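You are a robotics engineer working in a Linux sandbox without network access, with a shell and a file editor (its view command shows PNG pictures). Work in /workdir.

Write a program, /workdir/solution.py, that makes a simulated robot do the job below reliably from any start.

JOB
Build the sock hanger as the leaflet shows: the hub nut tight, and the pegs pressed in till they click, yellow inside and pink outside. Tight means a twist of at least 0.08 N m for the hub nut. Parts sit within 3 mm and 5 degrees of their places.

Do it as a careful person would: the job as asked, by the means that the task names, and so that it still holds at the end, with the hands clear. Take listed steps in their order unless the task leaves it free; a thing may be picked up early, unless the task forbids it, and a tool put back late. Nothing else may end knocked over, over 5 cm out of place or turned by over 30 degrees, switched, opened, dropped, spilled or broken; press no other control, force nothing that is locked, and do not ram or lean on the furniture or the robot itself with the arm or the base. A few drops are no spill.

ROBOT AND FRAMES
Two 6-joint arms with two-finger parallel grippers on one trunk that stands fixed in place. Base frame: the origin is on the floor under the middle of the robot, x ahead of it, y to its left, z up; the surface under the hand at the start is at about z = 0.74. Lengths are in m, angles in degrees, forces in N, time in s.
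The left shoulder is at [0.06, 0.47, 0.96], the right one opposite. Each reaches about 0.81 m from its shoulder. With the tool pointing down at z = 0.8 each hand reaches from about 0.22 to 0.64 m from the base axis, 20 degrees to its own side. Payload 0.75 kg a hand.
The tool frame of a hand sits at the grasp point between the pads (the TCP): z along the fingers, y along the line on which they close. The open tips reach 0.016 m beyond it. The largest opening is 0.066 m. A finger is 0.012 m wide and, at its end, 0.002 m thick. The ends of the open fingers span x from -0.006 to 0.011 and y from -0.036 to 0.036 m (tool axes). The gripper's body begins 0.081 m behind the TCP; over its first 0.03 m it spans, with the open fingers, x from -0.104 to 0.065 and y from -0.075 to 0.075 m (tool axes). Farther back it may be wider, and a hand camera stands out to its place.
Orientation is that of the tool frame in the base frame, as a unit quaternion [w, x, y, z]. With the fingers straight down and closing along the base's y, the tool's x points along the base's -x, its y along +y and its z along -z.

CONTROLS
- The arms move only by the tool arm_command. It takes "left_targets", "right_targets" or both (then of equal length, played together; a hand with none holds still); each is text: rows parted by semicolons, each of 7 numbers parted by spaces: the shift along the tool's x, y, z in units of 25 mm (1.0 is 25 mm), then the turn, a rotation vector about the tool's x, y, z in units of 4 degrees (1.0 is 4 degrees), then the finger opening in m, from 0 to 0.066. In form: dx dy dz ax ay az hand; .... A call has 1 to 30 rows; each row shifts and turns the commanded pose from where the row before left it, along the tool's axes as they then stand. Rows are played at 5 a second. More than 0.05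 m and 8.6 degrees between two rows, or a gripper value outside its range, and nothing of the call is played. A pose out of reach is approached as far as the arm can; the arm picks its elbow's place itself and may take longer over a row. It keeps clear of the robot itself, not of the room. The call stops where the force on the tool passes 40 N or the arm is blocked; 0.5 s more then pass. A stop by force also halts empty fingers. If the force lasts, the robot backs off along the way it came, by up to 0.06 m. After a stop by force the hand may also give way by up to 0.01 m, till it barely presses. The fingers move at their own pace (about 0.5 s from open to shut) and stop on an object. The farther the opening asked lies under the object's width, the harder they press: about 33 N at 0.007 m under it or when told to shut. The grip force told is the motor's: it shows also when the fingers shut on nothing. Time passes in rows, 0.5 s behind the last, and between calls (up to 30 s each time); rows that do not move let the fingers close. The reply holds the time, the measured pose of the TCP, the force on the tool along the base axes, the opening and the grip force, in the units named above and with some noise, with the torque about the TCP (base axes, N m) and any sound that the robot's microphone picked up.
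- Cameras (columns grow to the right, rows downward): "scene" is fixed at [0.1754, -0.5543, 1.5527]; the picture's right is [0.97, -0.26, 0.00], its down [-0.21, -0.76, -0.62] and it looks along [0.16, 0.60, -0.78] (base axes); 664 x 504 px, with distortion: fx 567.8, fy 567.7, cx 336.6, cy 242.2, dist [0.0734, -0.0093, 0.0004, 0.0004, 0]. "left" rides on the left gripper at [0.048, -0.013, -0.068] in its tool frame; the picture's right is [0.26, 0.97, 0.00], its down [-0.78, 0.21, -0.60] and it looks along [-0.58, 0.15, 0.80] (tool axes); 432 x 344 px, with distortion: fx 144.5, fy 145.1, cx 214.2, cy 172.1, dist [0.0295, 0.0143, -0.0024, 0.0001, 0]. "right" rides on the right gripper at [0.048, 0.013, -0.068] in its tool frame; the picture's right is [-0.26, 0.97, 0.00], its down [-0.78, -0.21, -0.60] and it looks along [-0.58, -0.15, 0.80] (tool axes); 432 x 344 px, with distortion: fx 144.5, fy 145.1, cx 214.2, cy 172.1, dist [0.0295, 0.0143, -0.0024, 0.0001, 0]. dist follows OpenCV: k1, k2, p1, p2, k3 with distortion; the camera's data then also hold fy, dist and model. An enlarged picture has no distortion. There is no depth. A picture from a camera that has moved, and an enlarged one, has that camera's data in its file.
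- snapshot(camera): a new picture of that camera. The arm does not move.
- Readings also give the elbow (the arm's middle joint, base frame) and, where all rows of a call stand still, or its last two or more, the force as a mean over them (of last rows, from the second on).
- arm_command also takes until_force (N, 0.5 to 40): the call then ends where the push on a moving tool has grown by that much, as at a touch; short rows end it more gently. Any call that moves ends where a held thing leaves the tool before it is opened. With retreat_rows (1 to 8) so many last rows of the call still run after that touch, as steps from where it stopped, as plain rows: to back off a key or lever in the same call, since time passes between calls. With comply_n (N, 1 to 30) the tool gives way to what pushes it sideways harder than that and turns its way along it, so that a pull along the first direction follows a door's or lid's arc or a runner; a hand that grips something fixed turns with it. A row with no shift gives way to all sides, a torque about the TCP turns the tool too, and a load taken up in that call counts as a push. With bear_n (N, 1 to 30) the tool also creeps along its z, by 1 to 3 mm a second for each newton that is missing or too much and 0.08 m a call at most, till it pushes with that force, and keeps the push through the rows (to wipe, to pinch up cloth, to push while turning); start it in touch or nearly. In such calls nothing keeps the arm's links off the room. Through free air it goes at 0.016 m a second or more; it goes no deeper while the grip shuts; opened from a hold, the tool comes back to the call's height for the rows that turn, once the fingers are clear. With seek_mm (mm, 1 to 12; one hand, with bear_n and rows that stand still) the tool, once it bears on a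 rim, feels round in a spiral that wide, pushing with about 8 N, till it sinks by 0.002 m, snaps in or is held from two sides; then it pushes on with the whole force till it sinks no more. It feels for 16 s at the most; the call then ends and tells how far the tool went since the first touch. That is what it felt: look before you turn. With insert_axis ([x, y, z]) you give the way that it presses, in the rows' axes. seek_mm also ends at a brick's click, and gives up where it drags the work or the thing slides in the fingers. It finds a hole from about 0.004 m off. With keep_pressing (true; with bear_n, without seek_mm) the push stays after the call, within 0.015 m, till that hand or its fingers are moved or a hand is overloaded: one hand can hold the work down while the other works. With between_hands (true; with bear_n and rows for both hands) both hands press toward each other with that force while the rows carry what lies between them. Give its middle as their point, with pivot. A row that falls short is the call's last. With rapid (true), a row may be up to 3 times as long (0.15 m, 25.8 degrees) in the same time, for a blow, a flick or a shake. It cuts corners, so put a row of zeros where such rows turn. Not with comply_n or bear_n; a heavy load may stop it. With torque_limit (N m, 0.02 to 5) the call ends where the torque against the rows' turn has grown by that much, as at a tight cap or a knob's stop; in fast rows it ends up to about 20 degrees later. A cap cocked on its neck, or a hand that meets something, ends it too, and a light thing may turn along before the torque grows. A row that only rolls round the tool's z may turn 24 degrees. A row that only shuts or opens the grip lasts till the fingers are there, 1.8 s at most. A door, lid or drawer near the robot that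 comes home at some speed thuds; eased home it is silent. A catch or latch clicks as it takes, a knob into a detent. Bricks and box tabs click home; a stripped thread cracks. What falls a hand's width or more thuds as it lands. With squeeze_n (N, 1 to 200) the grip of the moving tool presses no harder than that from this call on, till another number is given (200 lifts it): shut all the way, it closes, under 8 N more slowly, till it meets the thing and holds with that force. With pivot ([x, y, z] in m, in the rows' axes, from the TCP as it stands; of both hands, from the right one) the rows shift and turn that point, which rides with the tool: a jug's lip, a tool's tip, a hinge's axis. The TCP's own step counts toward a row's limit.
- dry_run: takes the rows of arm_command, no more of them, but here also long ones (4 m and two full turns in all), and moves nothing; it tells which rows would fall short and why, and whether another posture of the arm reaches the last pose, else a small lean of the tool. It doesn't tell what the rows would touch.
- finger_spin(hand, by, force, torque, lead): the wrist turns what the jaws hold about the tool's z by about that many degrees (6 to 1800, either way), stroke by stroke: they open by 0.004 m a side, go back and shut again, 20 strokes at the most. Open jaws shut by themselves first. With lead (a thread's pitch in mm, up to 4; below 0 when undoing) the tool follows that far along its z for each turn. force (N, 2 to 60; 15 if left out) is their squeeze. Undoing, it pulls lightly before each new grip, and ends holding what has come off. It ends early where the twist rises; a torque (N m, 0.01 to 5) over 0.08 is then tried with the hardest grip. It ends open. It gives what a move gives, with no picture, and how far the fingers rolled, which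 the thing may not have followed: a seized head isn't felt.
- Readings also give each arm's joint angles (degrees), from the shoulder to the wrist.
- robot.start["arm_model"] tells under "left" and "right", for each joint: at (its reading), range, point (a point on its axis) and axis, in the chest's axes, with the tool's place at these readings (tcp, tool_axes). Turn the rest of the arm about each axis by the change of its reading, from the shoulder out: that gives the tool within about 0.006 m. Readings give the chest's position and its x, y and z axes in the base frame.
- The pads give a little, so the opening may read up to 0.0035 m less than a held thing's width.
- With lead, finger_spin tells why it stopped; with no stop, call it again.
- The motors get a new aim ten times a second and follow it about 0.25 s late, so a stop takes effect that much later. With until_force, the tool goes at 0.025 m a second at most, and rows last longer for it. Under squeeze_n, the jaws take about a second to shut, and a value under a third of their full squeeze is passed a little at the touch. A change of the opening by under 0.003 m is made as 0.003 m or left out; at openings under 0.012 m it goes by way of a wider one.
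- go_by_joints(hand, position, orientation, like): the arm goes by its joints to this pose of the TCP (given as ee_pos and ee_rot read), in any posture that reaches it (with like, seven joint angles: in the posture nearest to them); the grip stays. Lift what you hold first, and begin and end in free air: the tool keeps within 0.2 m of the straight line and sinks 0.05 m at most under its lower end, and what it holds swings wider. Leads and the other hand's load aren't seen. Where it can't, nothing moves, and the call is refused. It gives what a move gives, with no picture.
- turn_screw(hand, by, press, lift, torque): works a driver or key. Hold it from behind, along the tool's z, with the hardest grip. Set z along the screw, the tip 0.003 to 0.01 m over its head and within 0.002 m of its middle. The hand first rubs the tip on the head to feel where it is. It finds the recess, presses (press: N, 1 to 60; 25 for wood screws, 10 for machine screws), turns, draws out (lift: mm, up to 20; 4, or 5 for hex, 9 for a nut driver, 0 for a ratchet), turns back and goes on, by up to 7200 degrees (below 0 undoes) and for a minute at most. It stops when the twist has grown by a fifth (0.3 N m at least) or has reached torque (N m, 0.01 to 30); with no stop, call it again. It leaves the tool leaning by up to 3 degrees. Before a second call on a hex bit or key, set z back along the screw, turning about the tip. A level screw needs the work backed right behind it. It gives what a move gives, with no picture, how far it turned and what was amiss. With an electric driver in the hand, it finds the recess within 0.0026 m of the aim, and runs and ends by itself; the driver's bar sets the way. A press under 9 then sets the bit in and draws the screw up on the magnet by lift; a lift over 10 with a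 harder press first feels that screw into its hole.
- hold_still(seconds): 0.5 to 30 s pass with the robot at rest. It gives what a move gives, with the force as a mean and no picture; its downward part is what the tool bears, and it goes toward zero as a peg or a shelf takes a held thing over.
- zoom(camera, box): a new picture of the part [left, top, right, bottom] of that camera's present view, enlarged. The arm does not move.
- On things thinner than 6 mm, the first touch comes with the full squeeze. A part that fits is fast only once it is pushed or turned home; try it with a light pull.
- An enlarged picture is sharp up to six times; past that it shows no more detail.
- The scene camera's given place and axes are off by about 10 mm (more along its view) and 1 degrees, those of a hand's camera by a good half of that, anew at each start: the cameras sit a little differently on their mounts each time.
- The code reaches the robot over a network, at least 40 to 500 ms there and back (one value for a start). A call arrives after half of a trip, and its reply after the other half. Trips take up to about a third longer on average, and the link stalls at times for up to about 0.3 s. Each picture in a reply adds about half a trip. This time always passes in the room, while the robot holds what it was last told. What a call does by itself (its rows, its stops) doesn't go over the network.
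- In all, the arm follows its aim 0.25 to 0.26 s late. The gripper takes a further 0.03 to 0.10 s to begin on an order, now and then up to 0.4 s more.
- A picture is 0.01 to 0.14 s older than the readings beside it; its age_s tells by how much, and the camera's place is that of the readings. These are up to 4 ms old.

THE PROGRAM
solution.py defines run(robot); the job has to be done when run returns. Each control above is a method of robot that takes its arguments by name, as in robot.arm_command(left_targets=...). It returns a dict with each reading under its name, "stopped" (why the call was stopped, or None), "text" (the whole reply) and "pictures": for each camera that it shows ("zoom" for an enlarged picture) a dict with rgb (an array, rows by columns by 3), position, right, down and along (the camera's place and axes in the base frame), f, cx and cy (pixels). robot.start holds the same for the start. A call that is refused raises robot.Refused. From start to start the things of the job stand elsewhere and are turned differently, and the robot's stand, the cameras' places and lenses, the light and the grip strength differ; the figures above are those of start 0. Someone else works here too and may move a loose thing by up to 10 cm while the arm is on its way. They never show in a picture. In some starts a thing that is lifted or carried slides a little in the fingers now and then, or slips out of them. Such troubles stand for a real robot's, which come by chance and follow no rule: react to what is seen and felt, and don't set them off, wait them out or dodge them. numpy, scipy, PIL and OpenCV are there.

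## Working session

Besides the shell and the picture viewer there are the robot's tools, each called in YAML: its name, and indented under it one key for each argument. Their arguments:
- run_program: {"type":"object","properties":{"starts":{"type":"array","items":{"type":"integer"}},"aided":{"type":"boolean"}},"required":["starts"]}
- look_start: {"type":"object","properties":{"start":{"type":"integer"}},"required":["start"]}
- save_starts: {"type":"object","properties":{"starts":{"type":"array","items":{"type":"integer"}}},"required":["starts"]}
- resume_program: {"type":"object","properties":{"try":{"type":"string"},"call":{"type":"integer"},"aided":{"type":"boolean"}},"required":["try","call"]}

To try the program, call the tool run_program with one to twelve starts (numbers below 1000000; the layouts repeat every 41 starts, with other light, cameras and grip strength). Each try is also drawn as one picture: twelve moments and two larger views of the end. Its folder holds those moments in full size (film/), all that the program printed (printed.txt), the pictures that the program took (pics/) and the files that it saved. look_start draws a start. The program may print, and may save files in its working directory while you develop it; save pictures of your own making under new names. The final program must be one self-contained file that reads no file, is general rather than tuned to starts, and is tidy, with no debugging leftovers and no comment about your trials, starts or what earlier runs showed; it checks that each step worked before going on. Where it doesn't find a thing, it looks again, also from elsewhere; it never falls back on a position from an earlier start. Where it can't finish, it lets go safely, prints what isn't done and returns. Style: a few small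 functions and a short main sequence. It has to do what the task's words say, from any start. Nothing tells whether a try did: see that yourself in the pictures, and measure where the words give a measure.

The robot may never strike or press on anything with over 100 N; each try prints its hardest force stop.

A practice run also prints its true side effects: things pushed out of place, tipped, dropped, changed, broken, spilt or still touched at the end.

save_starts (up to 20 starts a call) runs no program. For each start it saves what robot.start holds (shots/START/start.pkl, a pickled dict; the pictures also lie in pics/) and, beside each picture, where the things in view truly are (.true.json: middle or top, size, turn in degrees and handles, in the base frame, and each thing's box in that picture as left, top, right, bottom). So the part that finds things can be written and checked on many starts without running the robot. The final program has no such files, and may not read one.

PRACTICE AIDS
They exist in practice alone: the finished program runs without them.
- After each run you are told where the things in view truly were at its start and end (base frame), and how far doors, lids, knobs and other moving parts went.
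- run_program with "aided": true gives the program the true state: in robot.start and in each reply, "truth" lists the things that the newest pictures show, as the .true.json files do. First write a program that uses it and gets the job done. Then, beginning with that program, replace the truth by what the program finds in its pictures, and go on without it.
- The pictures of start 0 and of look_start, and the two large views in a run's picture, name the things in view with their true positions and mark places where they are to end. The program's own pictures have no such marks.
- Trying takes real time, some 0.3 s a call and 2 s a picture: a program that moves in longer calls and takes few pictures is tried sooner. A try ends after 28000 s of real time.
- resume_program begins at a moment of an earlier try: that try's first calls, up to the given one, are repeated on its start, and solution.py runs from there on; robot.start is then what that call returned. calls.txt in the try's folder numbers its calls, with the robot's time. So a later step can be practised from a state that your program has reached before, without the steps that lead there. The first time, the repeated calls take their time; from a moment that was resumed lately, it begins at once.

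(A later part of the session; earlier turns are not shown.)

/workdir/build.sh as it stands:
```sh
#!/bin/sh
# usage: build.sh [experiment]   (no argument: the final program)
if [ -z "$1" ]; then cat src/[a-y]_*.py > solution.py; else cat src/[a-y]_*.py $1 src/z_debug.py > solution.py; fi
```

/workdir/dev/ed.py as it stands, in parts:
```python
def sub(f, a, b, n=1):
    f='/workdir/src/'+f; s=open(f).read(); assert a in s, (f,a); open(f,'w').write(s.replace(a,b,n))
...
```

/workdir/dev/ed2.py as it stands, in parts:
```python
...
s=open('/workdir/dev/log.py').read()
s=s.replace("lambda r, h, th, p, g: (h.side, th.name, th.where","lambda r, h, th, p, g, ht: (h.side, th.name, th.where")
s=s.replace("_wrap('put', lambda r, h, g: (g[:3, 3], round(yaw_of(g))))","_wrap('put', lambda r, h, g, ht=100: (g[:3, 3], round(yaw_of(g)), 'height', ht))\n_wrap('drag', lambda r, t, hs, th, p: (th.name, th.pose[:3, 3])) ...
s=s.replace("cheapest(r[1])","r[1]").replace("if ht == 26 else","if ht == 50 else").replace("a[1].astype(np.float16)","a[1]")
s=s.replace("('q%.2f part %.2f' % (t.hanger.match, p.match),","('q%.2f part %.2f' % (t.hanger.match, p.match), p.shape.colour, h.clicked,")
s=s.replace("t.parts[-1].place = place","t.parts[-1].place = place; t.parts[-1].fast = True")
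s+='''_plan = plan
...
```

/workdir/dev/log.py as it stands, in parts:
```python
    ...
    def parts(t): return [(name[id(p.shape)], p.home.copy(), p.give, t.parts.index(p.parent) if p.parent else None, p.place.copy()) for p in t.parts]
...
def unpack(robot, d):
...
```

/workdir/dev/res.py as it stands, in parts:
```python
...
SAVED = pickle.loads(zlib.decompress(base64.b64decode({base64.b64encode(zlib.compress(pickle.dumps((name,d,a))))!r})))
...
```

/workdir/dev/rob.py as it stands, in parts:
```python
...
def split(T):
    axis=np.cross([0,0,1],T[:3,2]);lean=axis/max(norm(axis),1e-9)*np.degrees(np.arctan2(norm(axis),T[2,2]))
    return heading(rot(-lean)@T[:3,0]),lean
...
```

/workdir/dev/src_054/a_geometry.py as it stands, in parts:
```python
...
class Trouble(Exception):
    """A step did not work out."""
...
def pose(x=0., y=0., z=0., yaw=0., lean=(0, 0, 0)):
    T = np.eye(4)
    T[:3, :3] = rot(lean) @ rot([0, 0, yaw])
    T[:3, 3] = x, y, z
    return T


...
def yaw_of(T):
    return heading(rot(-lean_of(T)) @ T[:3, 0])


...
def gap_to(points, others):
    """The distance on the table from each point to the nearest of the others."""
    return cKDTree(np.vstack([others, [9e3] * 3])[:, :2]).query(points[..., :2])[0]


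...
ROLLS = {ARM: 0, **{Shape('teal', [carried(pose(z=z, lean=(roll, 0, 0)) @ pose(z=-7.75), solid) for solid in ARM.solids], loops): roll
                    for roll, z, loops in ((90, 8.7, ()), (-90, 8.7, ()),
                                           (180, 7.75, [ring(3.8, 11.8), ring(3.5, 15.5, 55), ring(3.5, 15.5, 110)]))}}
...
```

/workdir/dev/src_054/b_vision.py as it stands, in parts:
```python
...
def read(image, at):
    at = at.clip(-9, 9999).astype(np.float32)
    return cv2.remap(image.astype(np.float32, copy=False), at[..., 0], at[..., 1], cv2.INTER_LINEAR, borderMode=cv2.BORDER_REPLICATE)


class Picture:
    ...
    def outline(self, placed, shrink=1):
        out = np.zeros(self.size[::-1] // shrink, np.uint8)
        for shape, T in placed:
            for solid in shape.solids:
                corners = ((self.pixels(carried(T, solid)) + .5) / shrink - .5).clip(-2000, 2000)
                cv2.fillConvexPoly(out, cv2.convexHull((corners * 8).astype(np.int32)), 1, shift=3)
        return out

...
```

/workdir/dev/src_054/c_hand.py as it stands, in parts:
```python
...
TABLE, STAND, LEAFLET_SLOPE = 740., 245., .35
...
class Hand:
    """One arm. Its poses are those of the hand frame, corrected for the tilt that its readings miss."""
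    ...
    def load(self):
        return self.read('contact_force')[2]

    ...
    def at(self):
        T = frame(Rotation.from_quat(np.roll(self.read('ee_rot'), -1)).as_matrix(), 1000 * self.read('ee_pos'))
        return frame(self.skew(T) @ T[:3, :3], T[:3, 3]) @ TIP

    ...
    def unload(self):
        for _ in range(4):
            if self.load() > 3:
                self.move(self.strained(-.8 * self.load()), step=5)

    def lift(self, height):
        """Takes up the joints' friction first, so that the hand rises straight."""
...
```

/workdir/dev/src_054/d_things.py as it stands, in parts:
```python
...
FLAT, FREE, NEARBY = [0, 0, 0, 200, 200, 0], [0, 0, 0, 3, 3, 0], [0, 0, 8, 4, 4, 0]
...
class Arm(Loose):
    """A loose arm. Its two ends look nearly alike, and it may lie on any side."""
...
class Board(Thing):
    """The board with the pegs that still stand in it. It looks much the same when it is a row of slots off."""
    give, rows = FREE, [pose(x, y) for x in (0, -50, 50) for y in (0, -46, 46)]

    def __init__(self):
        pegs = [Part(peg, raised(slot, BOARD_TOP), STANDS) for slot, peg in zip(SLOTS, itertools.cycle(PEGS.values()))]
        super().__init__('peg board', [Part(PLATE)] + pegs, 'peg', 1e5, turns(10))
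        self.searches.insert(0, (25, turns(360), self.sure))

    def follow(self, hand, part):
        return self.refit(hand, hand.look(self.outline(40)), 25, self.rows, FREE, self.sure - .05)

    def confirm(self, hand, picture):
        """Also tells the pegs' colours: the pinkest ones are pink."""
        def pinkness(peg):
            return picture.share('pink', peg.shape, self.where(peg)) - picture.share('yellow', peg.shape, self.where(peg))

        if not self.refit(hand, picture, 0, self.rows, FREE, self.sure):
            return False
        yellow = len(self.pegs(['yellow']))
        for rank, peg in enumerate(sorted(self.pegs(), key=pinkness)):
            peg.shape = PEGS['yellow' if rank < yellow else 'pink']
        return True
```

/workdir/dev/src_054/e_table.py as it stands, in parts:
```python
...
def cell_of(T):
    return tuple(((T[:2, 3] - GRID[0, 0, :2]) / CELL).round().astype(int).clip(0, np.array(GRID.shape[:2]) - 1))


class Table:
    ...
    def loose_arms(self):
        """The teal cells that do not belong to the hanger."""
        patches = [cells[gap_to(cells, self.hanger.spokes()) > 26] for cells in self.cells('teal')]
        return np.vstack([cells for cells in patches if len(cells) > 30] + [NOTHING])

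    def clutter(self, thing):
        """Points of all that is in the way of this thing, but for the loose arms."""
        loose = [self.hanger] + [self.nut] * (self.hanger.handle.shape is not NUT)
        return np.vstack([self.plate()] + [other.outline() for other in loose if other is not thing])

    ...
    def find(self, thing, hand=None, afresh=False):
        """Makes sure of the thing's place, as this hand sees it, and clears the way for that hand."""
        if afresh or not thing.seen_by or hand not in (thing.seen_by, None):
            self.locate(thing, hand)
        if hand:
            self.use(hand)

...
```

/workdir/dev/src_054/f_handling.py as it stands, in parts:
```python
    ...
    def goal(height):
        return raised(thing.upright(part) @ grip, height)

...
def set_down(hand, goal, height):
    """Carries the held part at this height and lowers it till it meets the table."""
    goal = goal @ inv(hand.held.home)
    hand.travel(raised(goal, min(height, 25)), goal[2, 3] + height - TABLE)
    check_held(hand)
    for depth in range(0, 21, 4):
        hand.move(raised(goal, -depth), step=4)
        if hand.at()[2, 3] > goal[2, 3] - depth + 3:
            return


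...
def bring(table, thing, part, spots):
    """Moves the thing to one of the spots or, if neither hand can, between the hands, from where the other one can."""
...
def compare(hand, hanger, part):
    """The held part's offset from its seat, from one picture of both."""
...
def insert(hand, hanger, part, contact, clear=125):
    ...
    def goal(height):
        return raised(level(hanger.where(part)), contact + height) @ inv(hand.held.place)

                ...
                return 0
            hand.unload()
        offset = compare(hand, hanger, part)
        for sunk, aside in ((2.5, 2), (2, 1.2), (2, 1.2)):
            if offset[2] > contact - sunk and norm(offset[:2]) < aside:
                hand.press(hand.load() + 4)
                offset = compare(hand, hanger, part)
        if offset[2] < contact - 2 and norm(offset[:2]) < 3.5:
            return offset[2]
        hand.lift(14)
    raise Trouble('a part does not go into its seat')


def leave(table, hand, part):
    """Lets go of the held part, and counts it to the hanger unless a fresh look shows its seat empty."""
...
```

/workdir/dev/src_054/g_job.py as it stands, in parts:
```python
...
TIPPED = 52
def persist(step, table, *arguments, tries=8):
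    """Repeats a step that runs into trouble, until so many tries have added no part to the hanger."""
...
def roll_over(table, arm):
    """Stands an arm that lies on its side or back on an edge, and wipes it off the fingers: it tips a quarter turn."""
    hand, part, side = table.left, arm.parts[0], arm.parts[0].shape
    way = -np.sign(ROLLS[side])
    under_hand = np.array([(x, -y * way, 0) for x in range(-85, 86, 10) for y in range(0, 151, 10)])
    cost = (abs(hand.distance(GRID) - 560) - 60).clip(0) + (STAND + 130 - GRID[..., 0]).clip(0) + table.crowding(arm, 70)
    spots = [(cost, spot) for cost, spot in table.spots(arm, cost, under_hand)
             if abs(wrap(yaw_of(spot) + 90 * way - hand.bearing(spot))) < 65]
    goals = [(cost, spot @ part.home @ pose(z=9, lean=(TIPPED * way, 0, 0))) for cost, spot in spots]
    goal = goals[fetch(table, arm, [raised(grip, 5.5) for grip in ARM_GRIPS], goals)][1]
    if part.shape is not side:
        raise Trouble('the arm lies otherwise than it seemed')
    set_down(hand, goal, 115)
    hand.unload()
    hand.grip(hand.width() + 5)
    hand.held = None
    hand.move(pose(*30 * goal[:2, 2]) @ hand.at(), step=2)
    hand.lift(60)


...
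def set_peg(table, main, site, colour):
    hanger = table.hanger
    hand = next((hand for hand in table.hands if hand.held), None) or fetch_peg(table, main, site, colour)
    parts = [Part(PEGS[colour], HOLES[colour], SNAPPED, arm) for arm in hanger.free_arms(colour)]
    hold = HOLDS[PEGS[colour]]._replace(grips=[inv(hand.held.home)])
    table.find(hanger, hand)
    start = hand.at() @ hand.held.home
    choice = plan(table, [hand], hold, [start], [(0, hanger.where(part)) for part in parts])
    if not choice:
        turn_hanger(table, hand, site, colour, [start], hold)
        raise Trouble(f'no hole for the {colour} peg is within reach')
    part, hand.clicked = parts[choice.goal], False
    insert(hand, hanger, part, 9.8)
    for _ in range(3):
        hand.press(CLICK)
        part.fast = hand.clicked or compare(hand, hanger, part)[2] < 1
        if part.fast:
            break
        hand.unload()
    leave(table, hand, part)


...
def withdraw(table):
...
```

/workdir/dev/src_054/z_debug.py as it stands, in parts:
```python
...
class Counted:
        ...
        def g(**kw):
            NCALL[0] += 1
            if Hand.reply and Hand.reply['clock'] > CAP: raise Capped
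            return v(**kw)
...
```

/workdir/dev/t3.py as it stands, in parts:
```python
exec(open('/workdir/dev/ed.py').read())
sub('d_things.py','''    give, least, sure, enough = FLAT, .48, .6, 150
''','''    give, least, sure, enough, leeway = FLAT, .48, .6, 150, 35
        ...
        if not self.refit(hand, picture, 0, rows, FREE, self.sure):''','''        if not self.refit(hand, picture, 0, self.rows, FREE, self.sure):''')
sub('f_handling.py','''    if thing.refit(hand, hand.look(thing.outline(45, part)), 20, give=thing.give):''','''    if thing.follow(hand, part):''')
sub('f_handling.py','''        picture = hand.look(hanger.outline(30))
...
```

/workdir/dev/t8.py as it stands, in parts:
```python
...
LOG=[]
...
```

View /workdir/dev/a.png

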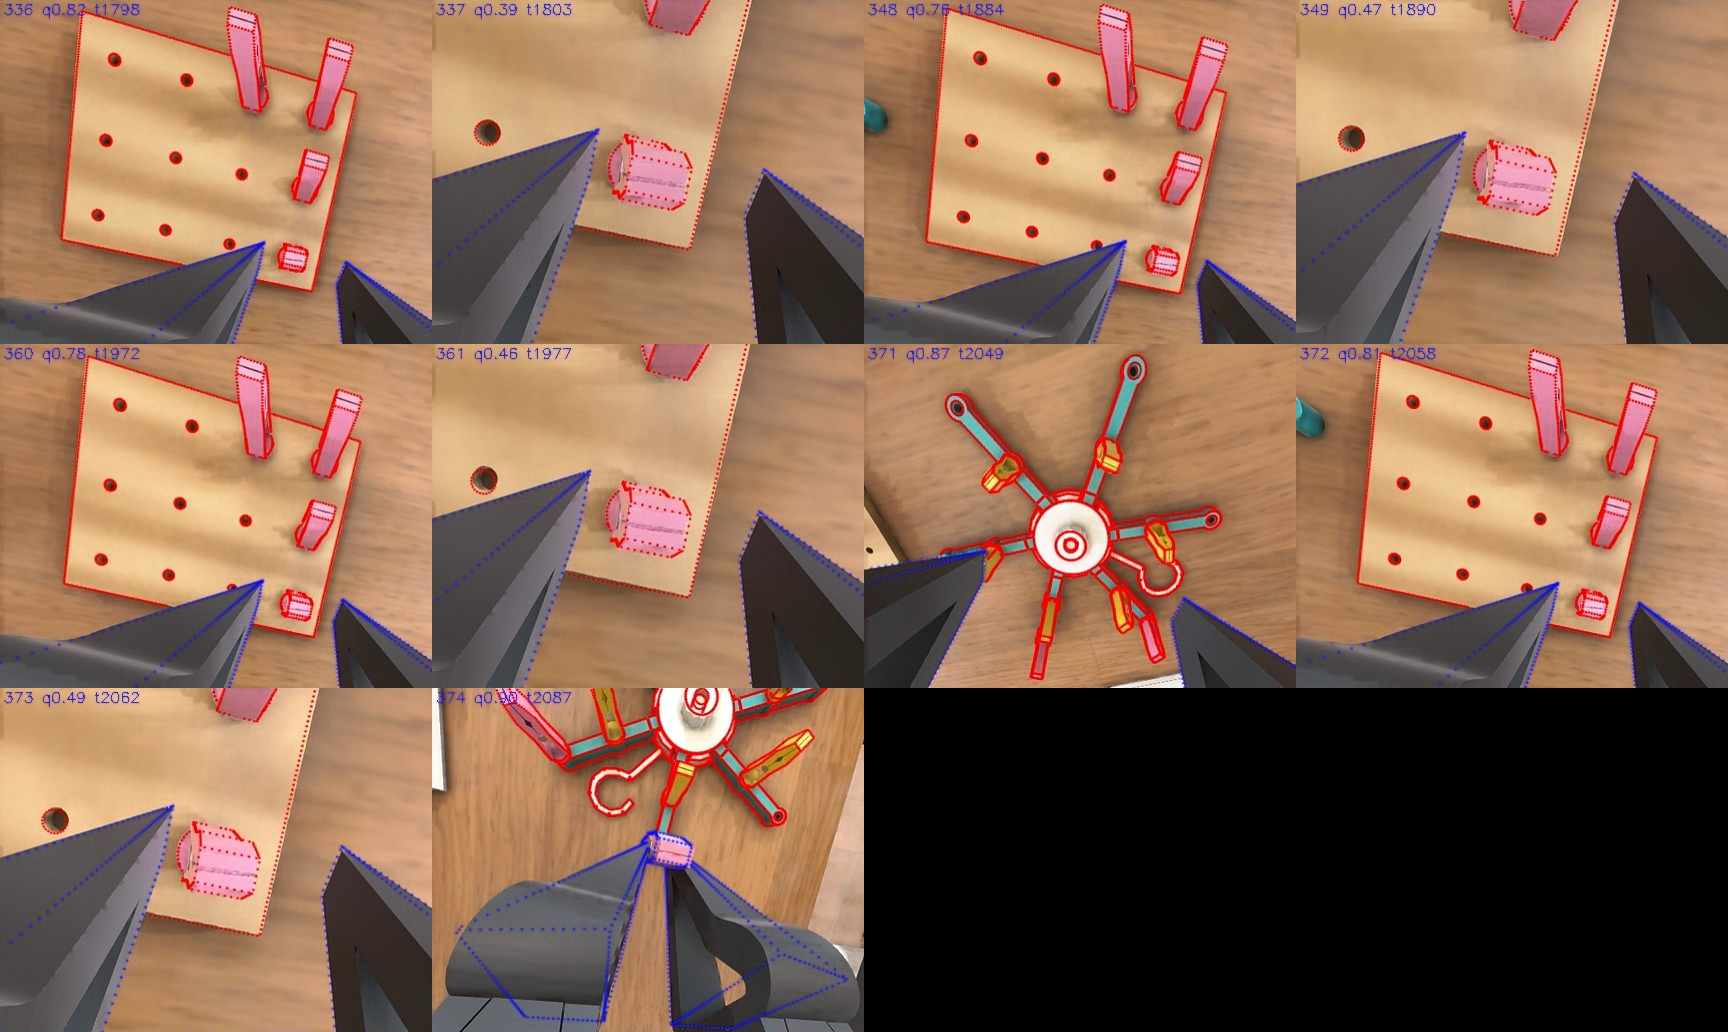

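```bash
cd /workdir; python - <<'E'
import glob,re,numpy as np
R=[]
for f in sorted(glob.glob('runs/05[24]_start*/log.txt')):
    for m in re.finditer(r'set_down f\d+ t\d+ \[(.*?)\] F(\S+)\n.*?(?:height (\d+))?\n',open(f).read()):
        R.append((float(m[1].split()[2]),float(m[2]),float(m[3] or -1)))
R=np.array(R); print(len(R))
for h in (14,48,115):
    a=R[R[:,2]==h]; print('height',h,len(a))
    for lo,hi in ((-9,0),(0,2),(2,3),(3,4),(4,6),(6,10),(10,40)):
        m=(a[:,1]>lo)&(a[:,1]<=hi)
        if m.any(): print('  F',lo,hi,m.sum(),'z',np.sort(a[m,0]).round(0)[[0,m.sum()//2,-1]])
q=[]
for f in sorted(glob.glob('runs/05[24]_start*/log.txt')):
    q+= [(m[1],float(m[2]),float(m[3].split()[2])) for m in re.finditer(r'hover f\d+ t\d+ \w+ (.*?) q(\S+) lean.*?off \[(.*?)\]',open(f).read())]
for n in ('peg board','arm','hub','nut'):
    a=np.array([x[1:] for x in q if x[0]==n]); print(n,len(a),np.percentile(a[:,0],[0,2,10,50]),'z off',np.percentile(a[:,1],[0,2,50,90,98,100]))
E
```

```text
258
height 14 103
  F -9 0 74 z [ 0. 12. 17.]
  F 0 2 14 z [-4. 11. 14.]
  F 2 3 3 z [-4. -1. -0.]
  F 3 4 2 z [-2. -0. -0.]
  F 4 6 2 z [-1.  1.  1.]
  F 6 10 5 z [-2. -0.  2.]
  F 10 40 3 z [-3. -2. -1.]
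height 48 130
  F -9 0 13 z [ 3. 13. 18.]
  F 0 2 25 z [ 2.  4. 17.]
  F 3 4 3 z [-2. -0.  0.]
  F 4 6 13 z [-2. -0.  5.]
  F 6 10 34 z [-4. -0.  6.]
  F 10 40 42 z [-4. -1.  7.]
height 115 22
  F 3 4 1 z [0. 0. 0.]
  F 6 10 5 z [-7. -0.  1.]
  F 10 40 16 z [-4. -1. -0.]
peg board 242 [0.49   0.6282 0.71   0.83  ] z off [-2.1   -1.418  0.3    1.4    2.436  9.7  ]
arm 252 [0.63   0.7002 0.78   0.88  ] z off [-3.7   -2.498 -0.1    1.     2.198  7.2  ]
hub 444 [0.65 0.7  0.75 0.81] z off [-3.1   -1.714  0.5    1.5    2.2    3.9  ]
nut 40 [0.49   0.5368 0.637  0.855 ] z off [-2.    -1.688  0.25   1.3    1.876  2.5  ]
```

```bash
cd /workdir; cat > dev/tmp.py <<'E'
exec(open('/workdir/dev/ed.py').read())
sub('f_handling','''        if hand.at()[2, 3] > goal[2, 3] - depth + 3:
''','''        if hand.at()[2, 3] > goal[2, 3] - depth + 3 and hand.load() > 2.5:
''')
sub('f_handling','''            return offset[2]
        hand.lift(14)
''','''            return offset[2]
        hand.lift(85)
''')
sub('d_things','''    give, rows = FREE, [''','''    give, least, rows = FREE, .36, [''')
sub('g_job','''    goals = [(cost, spot @ part.home @ pose(z=9, lean=(TIPPED * way, 0, 0))) for cost, spot in spots]
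''','''    tipped = part.home @ pose(z=9, lean=(TIPPED * way, 0, 0))
    goals = [(cost, pose(*spot[:2, 3], TABLE + 3, yaw_of(spot)) @ tipped) for cost, spot in spots]
''')
sub('g_job','''        part.fast = hand.clicked or compare(hand, hanger, part)[2] < 1
        if part.fast:
            break
        hand.unload()
    leave(table, hand, part)
''','''        height = 0 if hand.clicked else compare(hand, hanger, part)[2]
        if height < 1:
            break
        hand.unload()
    if height > 5:
        raise Trouble(f'the {colour} peg does not go into its hole')
    part.fast = height < 1
    leave(table, hand, part)
''')
E
cat dev/ed.py; python dev/tmp.py; diff -r dev/src_054 src | grep -c '^[<>]'; cat dev/res.py; cat dev/t8.py | head -60
```

```text
def sub(f, a, b, n=1):
    f='/workdir/src/'+f; s=open(f).read(); assert a in s, (f,a); open(f,'w').write(s.replace(a,b,n))
def swap(f, start, end, new):
    """replace from 'start' up to (not including) 'end'"""
    f='/workdir/src/'+f; s=open(f).read(); a=s.index(start); b=s.index(end,a+1) if end else len(s); open(f,'w').write(s[:a]+new+s[b:])
0
#!/usr/bin/env python
"""res.py RUN CALL [experiment file]: builds a solution that goes on from the state saved at that call"""
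import sys, glob, pickle, base64, zlib, os
run=f'/workdir/runs/{sys.argv[1]}'
S=pickle.load(open(run+'/states.pkl','rb')); name,call,d,a=[s for s in S if s[1]==int(sys.argv[2])][0]
code=f'''
import pickle, base64, zlib
SAVED = pickle.loads(zlib.decompress(base64.b64decode({base64.b64encode(zlib.compress(pickle.dumps((name,d,a))))!r})))
NCALL[0] = {call}
'''
code+=open(sys.argv[3]).read() if len(sys.argv)>3 else '''
def run(robot):
    name, d, a = SAVED; table = unpack(robot, d); hanger = table.hanger
    try:
        persist(seat_arms, table); persist(start_nut, table)
        if name in ('seat_arm', 'start_nut', 'tighten_nut'): persist(tighten_nut, table)
        hand, site = choose_site(table)
        if a and a[1].ndim == 1: hand, site = getattr(table, a[0]), a[1]
        for colour in HOLES: persist(set_pegs, table, hand, site, colour)
        persist(align_arms, table, tries=2); check_pegs(table)
    except Trouble as trouble: print(f'Not finished: {trouble}.')
    withdraw(table)
'''
open('/workdir/dev/tmp.py','w').write(open('/workdir/dev/log.py').read()+code); os.system('cd /workdir && ./build.sh dev/tmp.py'); print(os.path.basename(run), name, call)
"""offline: can the nut be fetched? usage: t8.py N seed [src dir]"""
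import sys
SRC=sys.argv[3] if len(sys.argv)>3 else 'src'
exec(open('/workdir/dev/t4.py').read().split("if __name__")[0].replace("exec(open('/workdir/dev/o.py').read())","exec(open('/workdir/dev/o.py').read().replace('/workdir/src/[a-y]','/workdir/%s/[a-y]'))"%SRC))
import collections
S={}
for run in sorted(glob.glob('runs/04[68]*')+glob.glob('runs/052*')):
    st=[s for s in pickle.load(open(run+'/states.pkl','rb')) if s[0]=='start_nut']
    if st: S[int(run.split('start')[1])%41]=st[0][2]
Hand.can_reach=lambda s,T,g: s.stretch(T)<604
Table.use=lambda s,h:h
Table.find=lambda s,*a,**k:None
LOG=[]
def note(kind,hand,T): LOG.append('%s %s lean %.0f/%.0f st %.0f'%(kind,hand.side[0],norm(lean_of(T)),wrap(heading(-T[:2,2])-hand.bearing(T))*(norm(lean_of(T))>1),hand.stretch(T)))
def take(hand,thing,part,grip,height): note('take',hand,thing.where(part)@grip)
def put(h,g,ht): LOG.append('-> %s'%g[:2,3].round())
def hover(hand,thing,part,grip,height): note('drag',hand,thing.where(part)@grip)
Hand.press=Hand.move=Hand.lift=lambda *a,**k:None
def attempt(t):
    LOG.clear(); t.patches=[]
    try: fetch(t,t.nut,[g@ON_AXIS for g in HOLDS[NUT].grips],[(0,t.hanger.pose@pose(0,0,NUT_HOME,yaw)) for yaw in AROUND]); return True
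    except Trouble as e: LOG.append(str(e)); return False
import os; LOW=int(os.environ.get('LOW',480)); NEAR=os.environ.get('NEAR'); N=int(sys.argv[1]); rng=np.random.default_rng(int(sys.argv[2])); K=sorted(S); C=collections.Counter(); t0=time.time()
for n in range(N or len(K)):
    if N:
        while True:
            i,j=rng.choice(K,2); t=unpack(R,S[i]); t.nut.pose=pose(*rng.normal(0,25,2))@S[j]['things'][2][0]
            p=t.nut.pose[:3,3]; t.hanger.pose=pose(*rng.normal(0,12,2))@t.hanger.pose@pose(yaw=rng.uniform(0,360))
            if gap_to(p,t.plate())>58 and gap_to(p,t.hanger.outline())>45 and t.left.leaflet.query(p[:2])[0]>55 and LOW<p[0]<690 and (not NEAR or gap_to(p,t.plate())<130): break
    else: i=K[n]; t=unpack(R,S[i]); p=t.nut.pose[:3,3]
    p=p.copy(); ok=attempt(t); kind='FAIL' if not ok else 'drag' if any('drag' in l for l in LOG) else 'ok'; C[kind]+=1
    if kind!='ok' or not N: print(i,p[:2],'board',t.board.pose[:2,3],'%.0f'%gap_to(p,t.plate()),kind,LOG,flush=True)
print(C,'%.0f s'%(time.time()-t0))Traceback (most recent call last):
  File "/workdir/dev/tmp.py", line 2, in <module>
    sub('f_handling','''        if hand.at()[2, 3] > goal[2, 3] - depth + 3:
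    ~~~^^^^^^^^^^^^^^^^^^^^^^^^^^^^^^^^^^^^^^^^^^^^^^^^^^^^^^^^^^^^^^^^^^^^^
    ''','''        if hand.at()[2, 3] > goal[2, 3] - depth + 3 and hand.load() > 2.5:
    ^^^^^^^^^^^^^^^^^^^^^^^^^^^^^^^^^^^^^^^^^^^^^^^^^^^^^^^^^^^^^^^^^^^^^^^^^^^^^^^^^
    ''')
    ^^^^
  File "<string>", line 2, in sub
FileNotFoundError: [Errno 2] No such file or directory: '/workdir/src/f_handling'
```

```bash
cd /workdir; sed -i "s/sub('\([a-z_]*\)',/sub('\1.py',/" dev/tmp.py; python dev/tmp.py; diff -r dev/src_054 src; cat dev/t4.py | head -40; ls dev/t*.py; head -5 dev/t5.py dev/t6.py dev/t7.py dev/t9.py | cut -c1-200
```

```text
diff -r dev/src_054/d_things.py src/d_things.py
223c223
<     give, rows = FREE, [pose(x, y) for x in (0, -50, 50) for y in (0, -46, 46)]
---
>     give, least, rows = FREE, .36, [pose(x, y) for x in (0, -50, 50) for y in (0, -46, 46)]
diff -r dev/src_054/f_handling.py src/f_handling.py
113c113
<         if hand.at()[2, 3] > goal[2, 3] - depth + 3:
---
>         if hand.at()[2, 3] > goal[2, 3] - depth + 3 and hand.load() > 2.5:
203c203
<         hand.lift(14)
---
>         hand.lift(85)
diff -r dev/src_054/g_job.py src/g_job.py
114c114,115
<     goals = [(cost, spot @ part.home @ pose(z=9, lean=(TIPPED * way, 0, 0))) for cost, spot in spots]
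---
>     tipped = part.home @ pose(z=9, lean=(TIPPED * way, 0, 0))
>     goals = [(cost, pose(*spot[:2, 3], TABLE + 3, yaw_of(spot)) @ tipped) for cost, spot in spots]
288,289c289,290
<         part.fast = hand.clicked or compare(hand, hanger, part)[2] < 1
<         if part.fast:
---
>         height = 0 if hand.clicked else compare(hand, hanger, part)[2]
>         if height < 1:
291a293,295
>     if height > 5:
>         raise Trouble(f'the {colour} peg does not go into its hole')
>     part.fast = height < 1
exec(open('/workdir/dev/o.py').read())
src=open('dev/log.py').read(); exec(src[src.index('def _shapes'):src.index("for _n in")])
class R: start=pickle.load(open('shots/4/start.pkl','rb'))
def state(run,call): return unpack(R,[s for s in pickle.load(open(f'runs/{run}/states.pkl','rb')) if s[1]==call][0][2])
if __name__=='__main__':
  P=pics('048_start31')
  for call,f0 in ((197,56),(265,92),(326,126),(452,198),(564,259)):
    t=state('048_start31',call); t0=time.time()
    ds=[d for d in P if d['frame']==f0][-1:]+[d for d in P if d['frame']==f0+1][:1]
    arm=Arm(t.hanger); arm.pose=pose(570,409,740)
    it=iter(ds)
    class H(Fake):
        def look(s,pts): s.d=next(it); return picture(s.d)
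    h=H(ds[0]); n=len(FILM); r=arm.search(h); FILM[n:]=FILM[-1:]
    print(r,'%.2f'%arm.match,ROLLS[arm.parts[0].shape],arm.pose[:3,3],yaw_of(arm.pose),lean_of(arm.pose),len(arm.neighbours),'%.1f s'%(time.time()-t0))
  P=pics('048_start54')
  for fr in (434,438):
    d=[d for d in P if d['frame']==fr][0]; t=state('048_start54',1633); H=t.hanger; h=Fake(d); p=picture(d)
    arm=min(H.arms,key=lambda a:norm(carried(H.where(a),[110,0,0])[:2]-d['at'][:2,3]))
    T0=H.pose
    print(H.refit(h,p,20,give=FREE),H.match); H.pose=T0
    print(H.focus(h,p,arm,20),H.match,six(inv(T0)@H.pose), d['at'][:3,3])
  show(5)
dev/t.py
dev/t1.py
dev/t2.py
dev/t3.py
dev/t4.py
dev/t5.py
dev/t6.py
dev/t7.py
dev/t8.py
dev/t9.py
dev/tmp.py
dev/trk.py
==> dev/t5.py <==
exec(open('/workdir/dev/t4.py').read().split("if __name__")[0])
import re
rows=[]
for run in sorted(glob.glob('runs/04[68]*'))+['runs/050_start14']:
    L=[l for l in open(run+'/log.txt') if l.startswith(' inspect nut')]

==> dev/t6.py <==
exec(open('/workdir/dev/t4.py').read().split("if __name__")[0])
def why(hand,T,opening,pegs):
    stretch, body = hand.stretch(T), carried(T, BODY)
    jaws = carried(T, np.vstack([finger(side * opening / 2, (0, 25, 50, 75)) for side in (1., -1.)]))
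    body_gap, jaws_gap = (gap_to(points[points[:, 2] < TABLE + 84], pegs).min(initial=99) for points in (body, jaws))

==> dev/t7.py <==
exec(open('/workdir/dev/o.py').read())
out=pickle.load(open('runs/053_start2/hand.pkl','rb')); ims=[]
for tag,rgb,eye,f,c,at,gap in out:
    im=(255*(rgb/255.)**.55).astype(np.uint8); im=cv2.resize(im,None,fx=1.45,fy=1.45,interpolation=cv2.INTER_CUBIC)
    def px(P): X=carried(inv(eye)@at,P); return ((c+f*X[:,:2]/X[:,2:])*1.45).astype(int)

==> dev/t9.py <==
import sys; sys.argv=['',0,0]
exec(open('dev/t8.py').read().split('N=int')[0])
def put(h,g,ht): LOG.append('-> %s'%g[:2,3])
t=unpack(R,S[12]); print(t.hanger.pose[:3,3],yaw_of(t.hanger.pose),attempt(t),LOG)
exec(open('dev/t6.py').read().split('\n',1)[1].split('for run')[0])
```

```bash
cd /workdir; cat > dev/t10.py <<'E'
"""offline: roll_over planning from random places. usage: t10.py N seed"""
import sys
N,seed=int(sys.argv[1]),int(sys.argv[2]); sys.argv=['',0,0]
exec(open('dev/t8.py').read().split('import os; LOW')[0])
import collections
def set_down(h,g,ht): LOG.append('tip at %s'%g[:2,3].round())
Hand.unload=Hand.grip=lambda *a,**k:None
ST=[]
for run in sorted(glob.glob('runs/05[24]*')):
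    ST+=[(run,s[2]) for s in pickle.load(open(run+'/states.pkl','rb')) if s[0]=='seat_arm'][1:6]
rng=np.random.default_rng(seed); C=collections.Counter(); t0=time.time()
for n in range(N):
    run,d=ST[rng.integers(len(ST))]; t=unpack(R,d); arm=Arm(t.hanger); arm.parts[0].shape=list(ROLLS)[rng.integers(1,4)]
    while True:
        arm.pose=pose(rng.uniform(250,620),rng.uniform(0,520),rng.uniform(735,745),rng.uniform(0,360))
        o=arm.outline()
        if gap_to(o,np.vstack([t.clutter(arm),t.loose_arms()])).min()>15 and t.room[cell_of(arm.pose)]>60: break
    LOG.clear(); p=arm.pose[:2,3].copy()
    try: roll_over(t,arm); kind='ok%d'%sum('take' in l or 'drag' in l for l in LOG)
    except Trouble as e: kind='FAIL'; LOG.append(str(e))
    C[kind]+=1
    if kind not in('ok1','ok2'): print(run,p,ROLLS[arm.parts[0].shape],kind,LOG,flush=True)
print(C,'%.0f s'%(time.time()-t0))
E
(timeout 400 python dev/t10.py 60 1 > /tmp/a1.txt 2>&1 &) ; timeout 400 python dev/t10.py 60 2 | cut -c1-330; sleep 5; cut -c1-330 /tmp/a1.txt
```

```text
runs/052_start84 [566.7  44.2] 90 ok3 ['drag l lean 32/0 st 560', 'take l lean 20/0 st 571', '-> [281.  72.]', 'take l lean 0/-0 st 543', 'tip at [723. 512.]']
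Counter({'ok1': 50, 'ok2': 9, 'ok3': 1}) 14 s
runs/054_start155 [256.9 450.1] -90 ok3 ['drag l lean 0/-0 st 363', 'take l lean 0/-0 st 393', '-> [410. 426.]', 'take l lean 0/-0 st 355', 'tip at [648. 532.]']
Counter({'ok1': 45, 'ok2': 14, 'ok3': 1}) 18 s
```

```bash
cd /workdir; cat > dev/x6.py <<'E'
def run(robot):
    name, d, a = SAVED; table = unpack(robot, d); hanger = table.hanger
    try:
        persist(seat_arms, table)
        for yaw in (40, 40):
            table.find(hanger, table.left)
            bring(table, hanger, hanger.handle, [(0, hanger.pose @ pose(yaw=yaw))])
            table.find(hanger, table.left)
    except Trouble as trouble: print(f'Not finished: {trouble}.')
    withdraw(table)
E
python dev/res.py 054_start161 515 dev/x6.py
```

```text
054_start161 seat_arm 515
```

resume_program:
  try: "054_start161"
  call: 515
  aided: true

```text
start 161: the program ran to its end; ended at 1057 s after 258 calls; force stops 0; side effects: none; picture: runs/055_start161/film.png
truly, at the start (base frame, m): hanger hub middle [0.539, -0.12, 0.755], turned 21.0 degrees; hanger arm middle [0.45, 0.074, 0.748], turned 12.0 degrees; hanger arm middle [0.4, 0.149, 0.748], turned -174.0 degrees; hanger arm middle [0.437, 0.348, 0.748], turned -130.0 degrees; hanger arm middle [0.536, 0.426, 0.748], turned -113.0 degrees; hanger arm middle [0.533, 0.255, 0.748], turned -166.0 degrees; hanger arm middle [0.69, 0.331, 0.748], turned -79.0 degrees; yellow hanger peg middle [0.382, -0.283, 0.783], turned -6.0 degrees; pink hanger peg middle [0.372, -0.375, 0.783], turned -6.0 degrees; yellow hanger peg middle [0.283, -0.273, 0.783], turned -6.0 degrees; pink hanger peg middle [0.273, -0.364, 0.783], turned -6.0 degrees; yellow hanger peg middle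 [0.278, -0.318, 0.783], turned -6.0 degrees; pink hanger peg middle [0.338, -0.232, 0.783], turned -6.0 degrees; yellow hanger peg middle [0.328, -0.324, 0.783], turned -6.0 degrees; pink hanger peg middle [0.323, -0.369, 0.783], turned -6.0 degrees; yellow hanger peg middle [0.288, -0.227, 0.783], turned -6.0 degrees
truly, at the end (base frame, m): hanger hub middle [0.375, 0.191, 0.755], turned 137.0 degrees; hanger arm middle [0.487, 0.249, 0.748], turned 16.0 degrees; hanger arm middle [0.47, 0.172, 0.748], turned -40.0 degrees; hanger arm middle [0.395, 0.144, 0.748], turned -97.0 degrees; hanger arm middle [0.346, 0.282, 0.748], turned 138.0 degrees; hanger arm middle [0.427, 0.307, 0.748], turned 76.0 degrees; hanger arm middle [0.329, 0.199, 0.748], turned -160.0 degrees; yellow hanger peg middle [0.382, -0.283, 0.783], turned -6.0 degrees; pink hanger peg middle [0.372, -0.375, 0.783], turned -6.0 degrees; yellow hanger peg middle [0.283, -0.273, 0.783], turned -6.0 degrees; pink hanger peg middle [0.273, -0.364, 0.783], turned -6.0 degrees; yellow hanger peg middle [0.278, -0.318, 0.783], turned -6.0 degrees; pink hanger peg middle [0.338, -0.232, 0.783], turned -6.0 degrees; yellow hanger peg middle [0.328, -0.324, 0.783], turned -6.0 degrees; pink hanger peg middle [0.323, -0.369, 0.783], turned -6.0 degrees; yellow hanger peg middle [0.288, -0.227, 0.783], turned -6.0 degrees
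a part slipped out of the fingers; trying again
an arm was not lying on its feet; trying again
an arm was not lying on its feet; trying again
cpu 35 frames 87 pictures 51
```

```bash
cd /workdir; cut -c1-200 runs/055_start161/log.txt
```

```text
== seat_arm call 517 t703
 inspect hub f3 t714 [400.  229.3] True q0.83 left [400.  229.4 736.8] 147 [2.1 2.4 1.1 1.3 1.4]
 inspect arm f13 t730 [389.8 354.7] True q0.97 left [414.8 367.  738.1] 25 (180, array([0., 0.]), 0)
   follow left arm f14 True q0.95 [-0.3 -1.6  0.4 -0. ]
  hover f15 t743 left arm q0.91 lean 0 stretch 399 off [-0.8  0.1 -0.5]
   >> 751.4 ['stopped in row 3 (left hand): the held thing left the tool; the commanded pose is now the measured one']
a part slipped out of the fingers; trying again
== seat_arm call 552 t751
 inspect hub f18 t760 [400.  229.4] True q0.83 left [400.3 229.1 736.9] 147 [2.1 2.3 1.1 1.2 1.3]
 inspect arm f28 t776 [392.  353.1] True q0.96 left [414.2 367.5 738.4] 31 (180, array([0., 0.]), 0)
   follow left arm f29 True q0.92 [-0.5 -1.5  0.3  0.2]
  hover f30 t789 left arm q0.94 lean 0 stretch 394 off [0.2 0.8 1.2]
  take f30 t796 left arm [367.1 337.9 738.5] q0.94 gap 10.9 lean 0 [0.8 0.8 0. ]
  set_down f30 t805 [ 2.7  5.4 -5.7 -0.4 -0.6  0.2] F4
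  roll_over f30 t816 [('hanger arm', array([438., 157., 748.]), -62.0, 0), ('hanger arm', array([355., 160., 748.]), -122.0, 0), ('hanger arm', array([317., 233., 748.]), 179.0, 0), ('hanger arm', arr
an arm was not lying on its feet; trying again
== seat_arm call 599 t816
 inspect hub f33 t826 [400.3 229.1] True q0.82 left [400.  229.4 737.1] 147 [2.1 2.4 1.1 1.3 1.4]
 inspect arm f45 t843 [529.4 424.1] True q0.89 left [557.4 437.6 738.3] 20 (90, array([0., 0.]), 0)
   follow left arm f46 True q0.79 [-0.4 -2.2  2.1 -0.1]
  hover f47 t856 left arm q0.80 lean 0 stretch 523 off [ 1.6  0.1 -0.8]
  take f47 t864 left arm [505.9 416.8 740.3] q0.80 gap 14.9 lean 0 [1.5 1.7 0.5]
  set_down f47 t872 [ 2.4  6.  -5.2 -0.3 -0.2  0.1] F8
  roll_over f47 t883 [('hanger arm', array([438., 157., 748.]), -62.0, 0), ('hanger arm', array([355., 160., 748.]), -122.0, 0), ('hanger arm', array([317., 233., 748.]), 179.0, 0), ('hanger arm', arr
an arm was not lying on its feet; trying again
== seat_arm call 647 t883
 inspect hub f50 t892 [400.  229.4] True q0.82 left [399.9 229.4 736.9] 147 [2.1 2.3 1.1 1.2 1.3]
 inspect arm f60 t908 [537.  426.3] True q0.89 left [566.5 434.7 738. ] 9 (0, array([0., 0.]), 0)
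   follow left arm f61 True q0.85 [ 0.2 -1.1  0.4 -0. ]
  hover f62 t920 left arm q0.82 lean 0 stretch 501 off [ 0.9 -0.3 -2.4]
  take f62 t929 left arm [512.5 424.9 738.8] q0.82 gap 10.9 lean 0 [ 0.5 -0.2  2.4]
   follow left hub f63 True q0.84 [-0.1  0.2  1.  -0.1]
  compare f65 t936 [-2.6 -5.9 59.7] q0.89 0.77 F-2 [0.7 2.  0.4]
  compare f68 t940 [-3.1 -2.9 28.4] q0.71 0.76 F1 [0.7 1.7 0.2]
  compare f71 t945 [-0.4 -0.4  6.7] q0.70 0.82 F2 [0.6 1.7 0.2]
  compare f74 t948 [-0.6 -0.4 -0.8] q0.65 0.83 F11 [ 0.6  0.8 -0.3]
 inspect hub f77 t968 [399.6 229.1] True q0.83 left [400.6 228.9 737.4] 147 [2.2 2.8 1.2 1.5 2.  0.2]
  leave f77 t968 q0.83 part 0.88 teal False [ 0.  -0.   0.   0.   0.   0.2]
   follow left hub f78 True q0.84 [ 0.6  1.3  0.5 -0.1]
  hover f79 t983 left hub q0.82 lean 0 stretch 424 off [-0.4 -1.2  0.2]
  take f79 t990 left hub [400.  228.3 738.1] q0.82 gap 10.2 lean 0 [ 0.8  0.7 -0.1]
  set_down f79 t995 [-3.3  3.3  0.4  0.8  0.7  0.3] F5
  put f79 t1003 [400.6 228.9 737.4] -173 height 14
 inspect hub f82 t1011 [400.6 228.9] True q0.85 left [404.8 226.6 737.5] -173 [4.3 1.  2.  0.1 1.7 1.6]
   follow left hub f83 True q0.85 [ 0.9  0.2  0.7 -0.1]
  hover f84 t1025 left hub q0.85 lean 0 stretch 430 off [-0.  -0.1 -0.7]
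  take f84 t1032 left hub [403.9 226.3 738.2] q0.85 gap 10.2 lean 0 [-0.2 -0.   0.6]
  set_down f84 t1038 [-0.2  4.1 -0.6  0.6 -0.1  0.4] F6
  put f84 t1046 [404.8 226.6 737.5] -133 height 48
 inspect hub f87 t1054 [404.8 226.6] True q0.84 left [408.6 224.5 737.8] -132 [ 5.1 -1.   2.5 -1.5  0.8  2.5]
cpu 35 frames 87 pictures 51
```

```bash
cd /workdir; cp -r src dev/src_056; ./build.sh dev/log.py; python -c "import ast;ast.parse(open('solution.py').read())"
```

```text
(no output)
```

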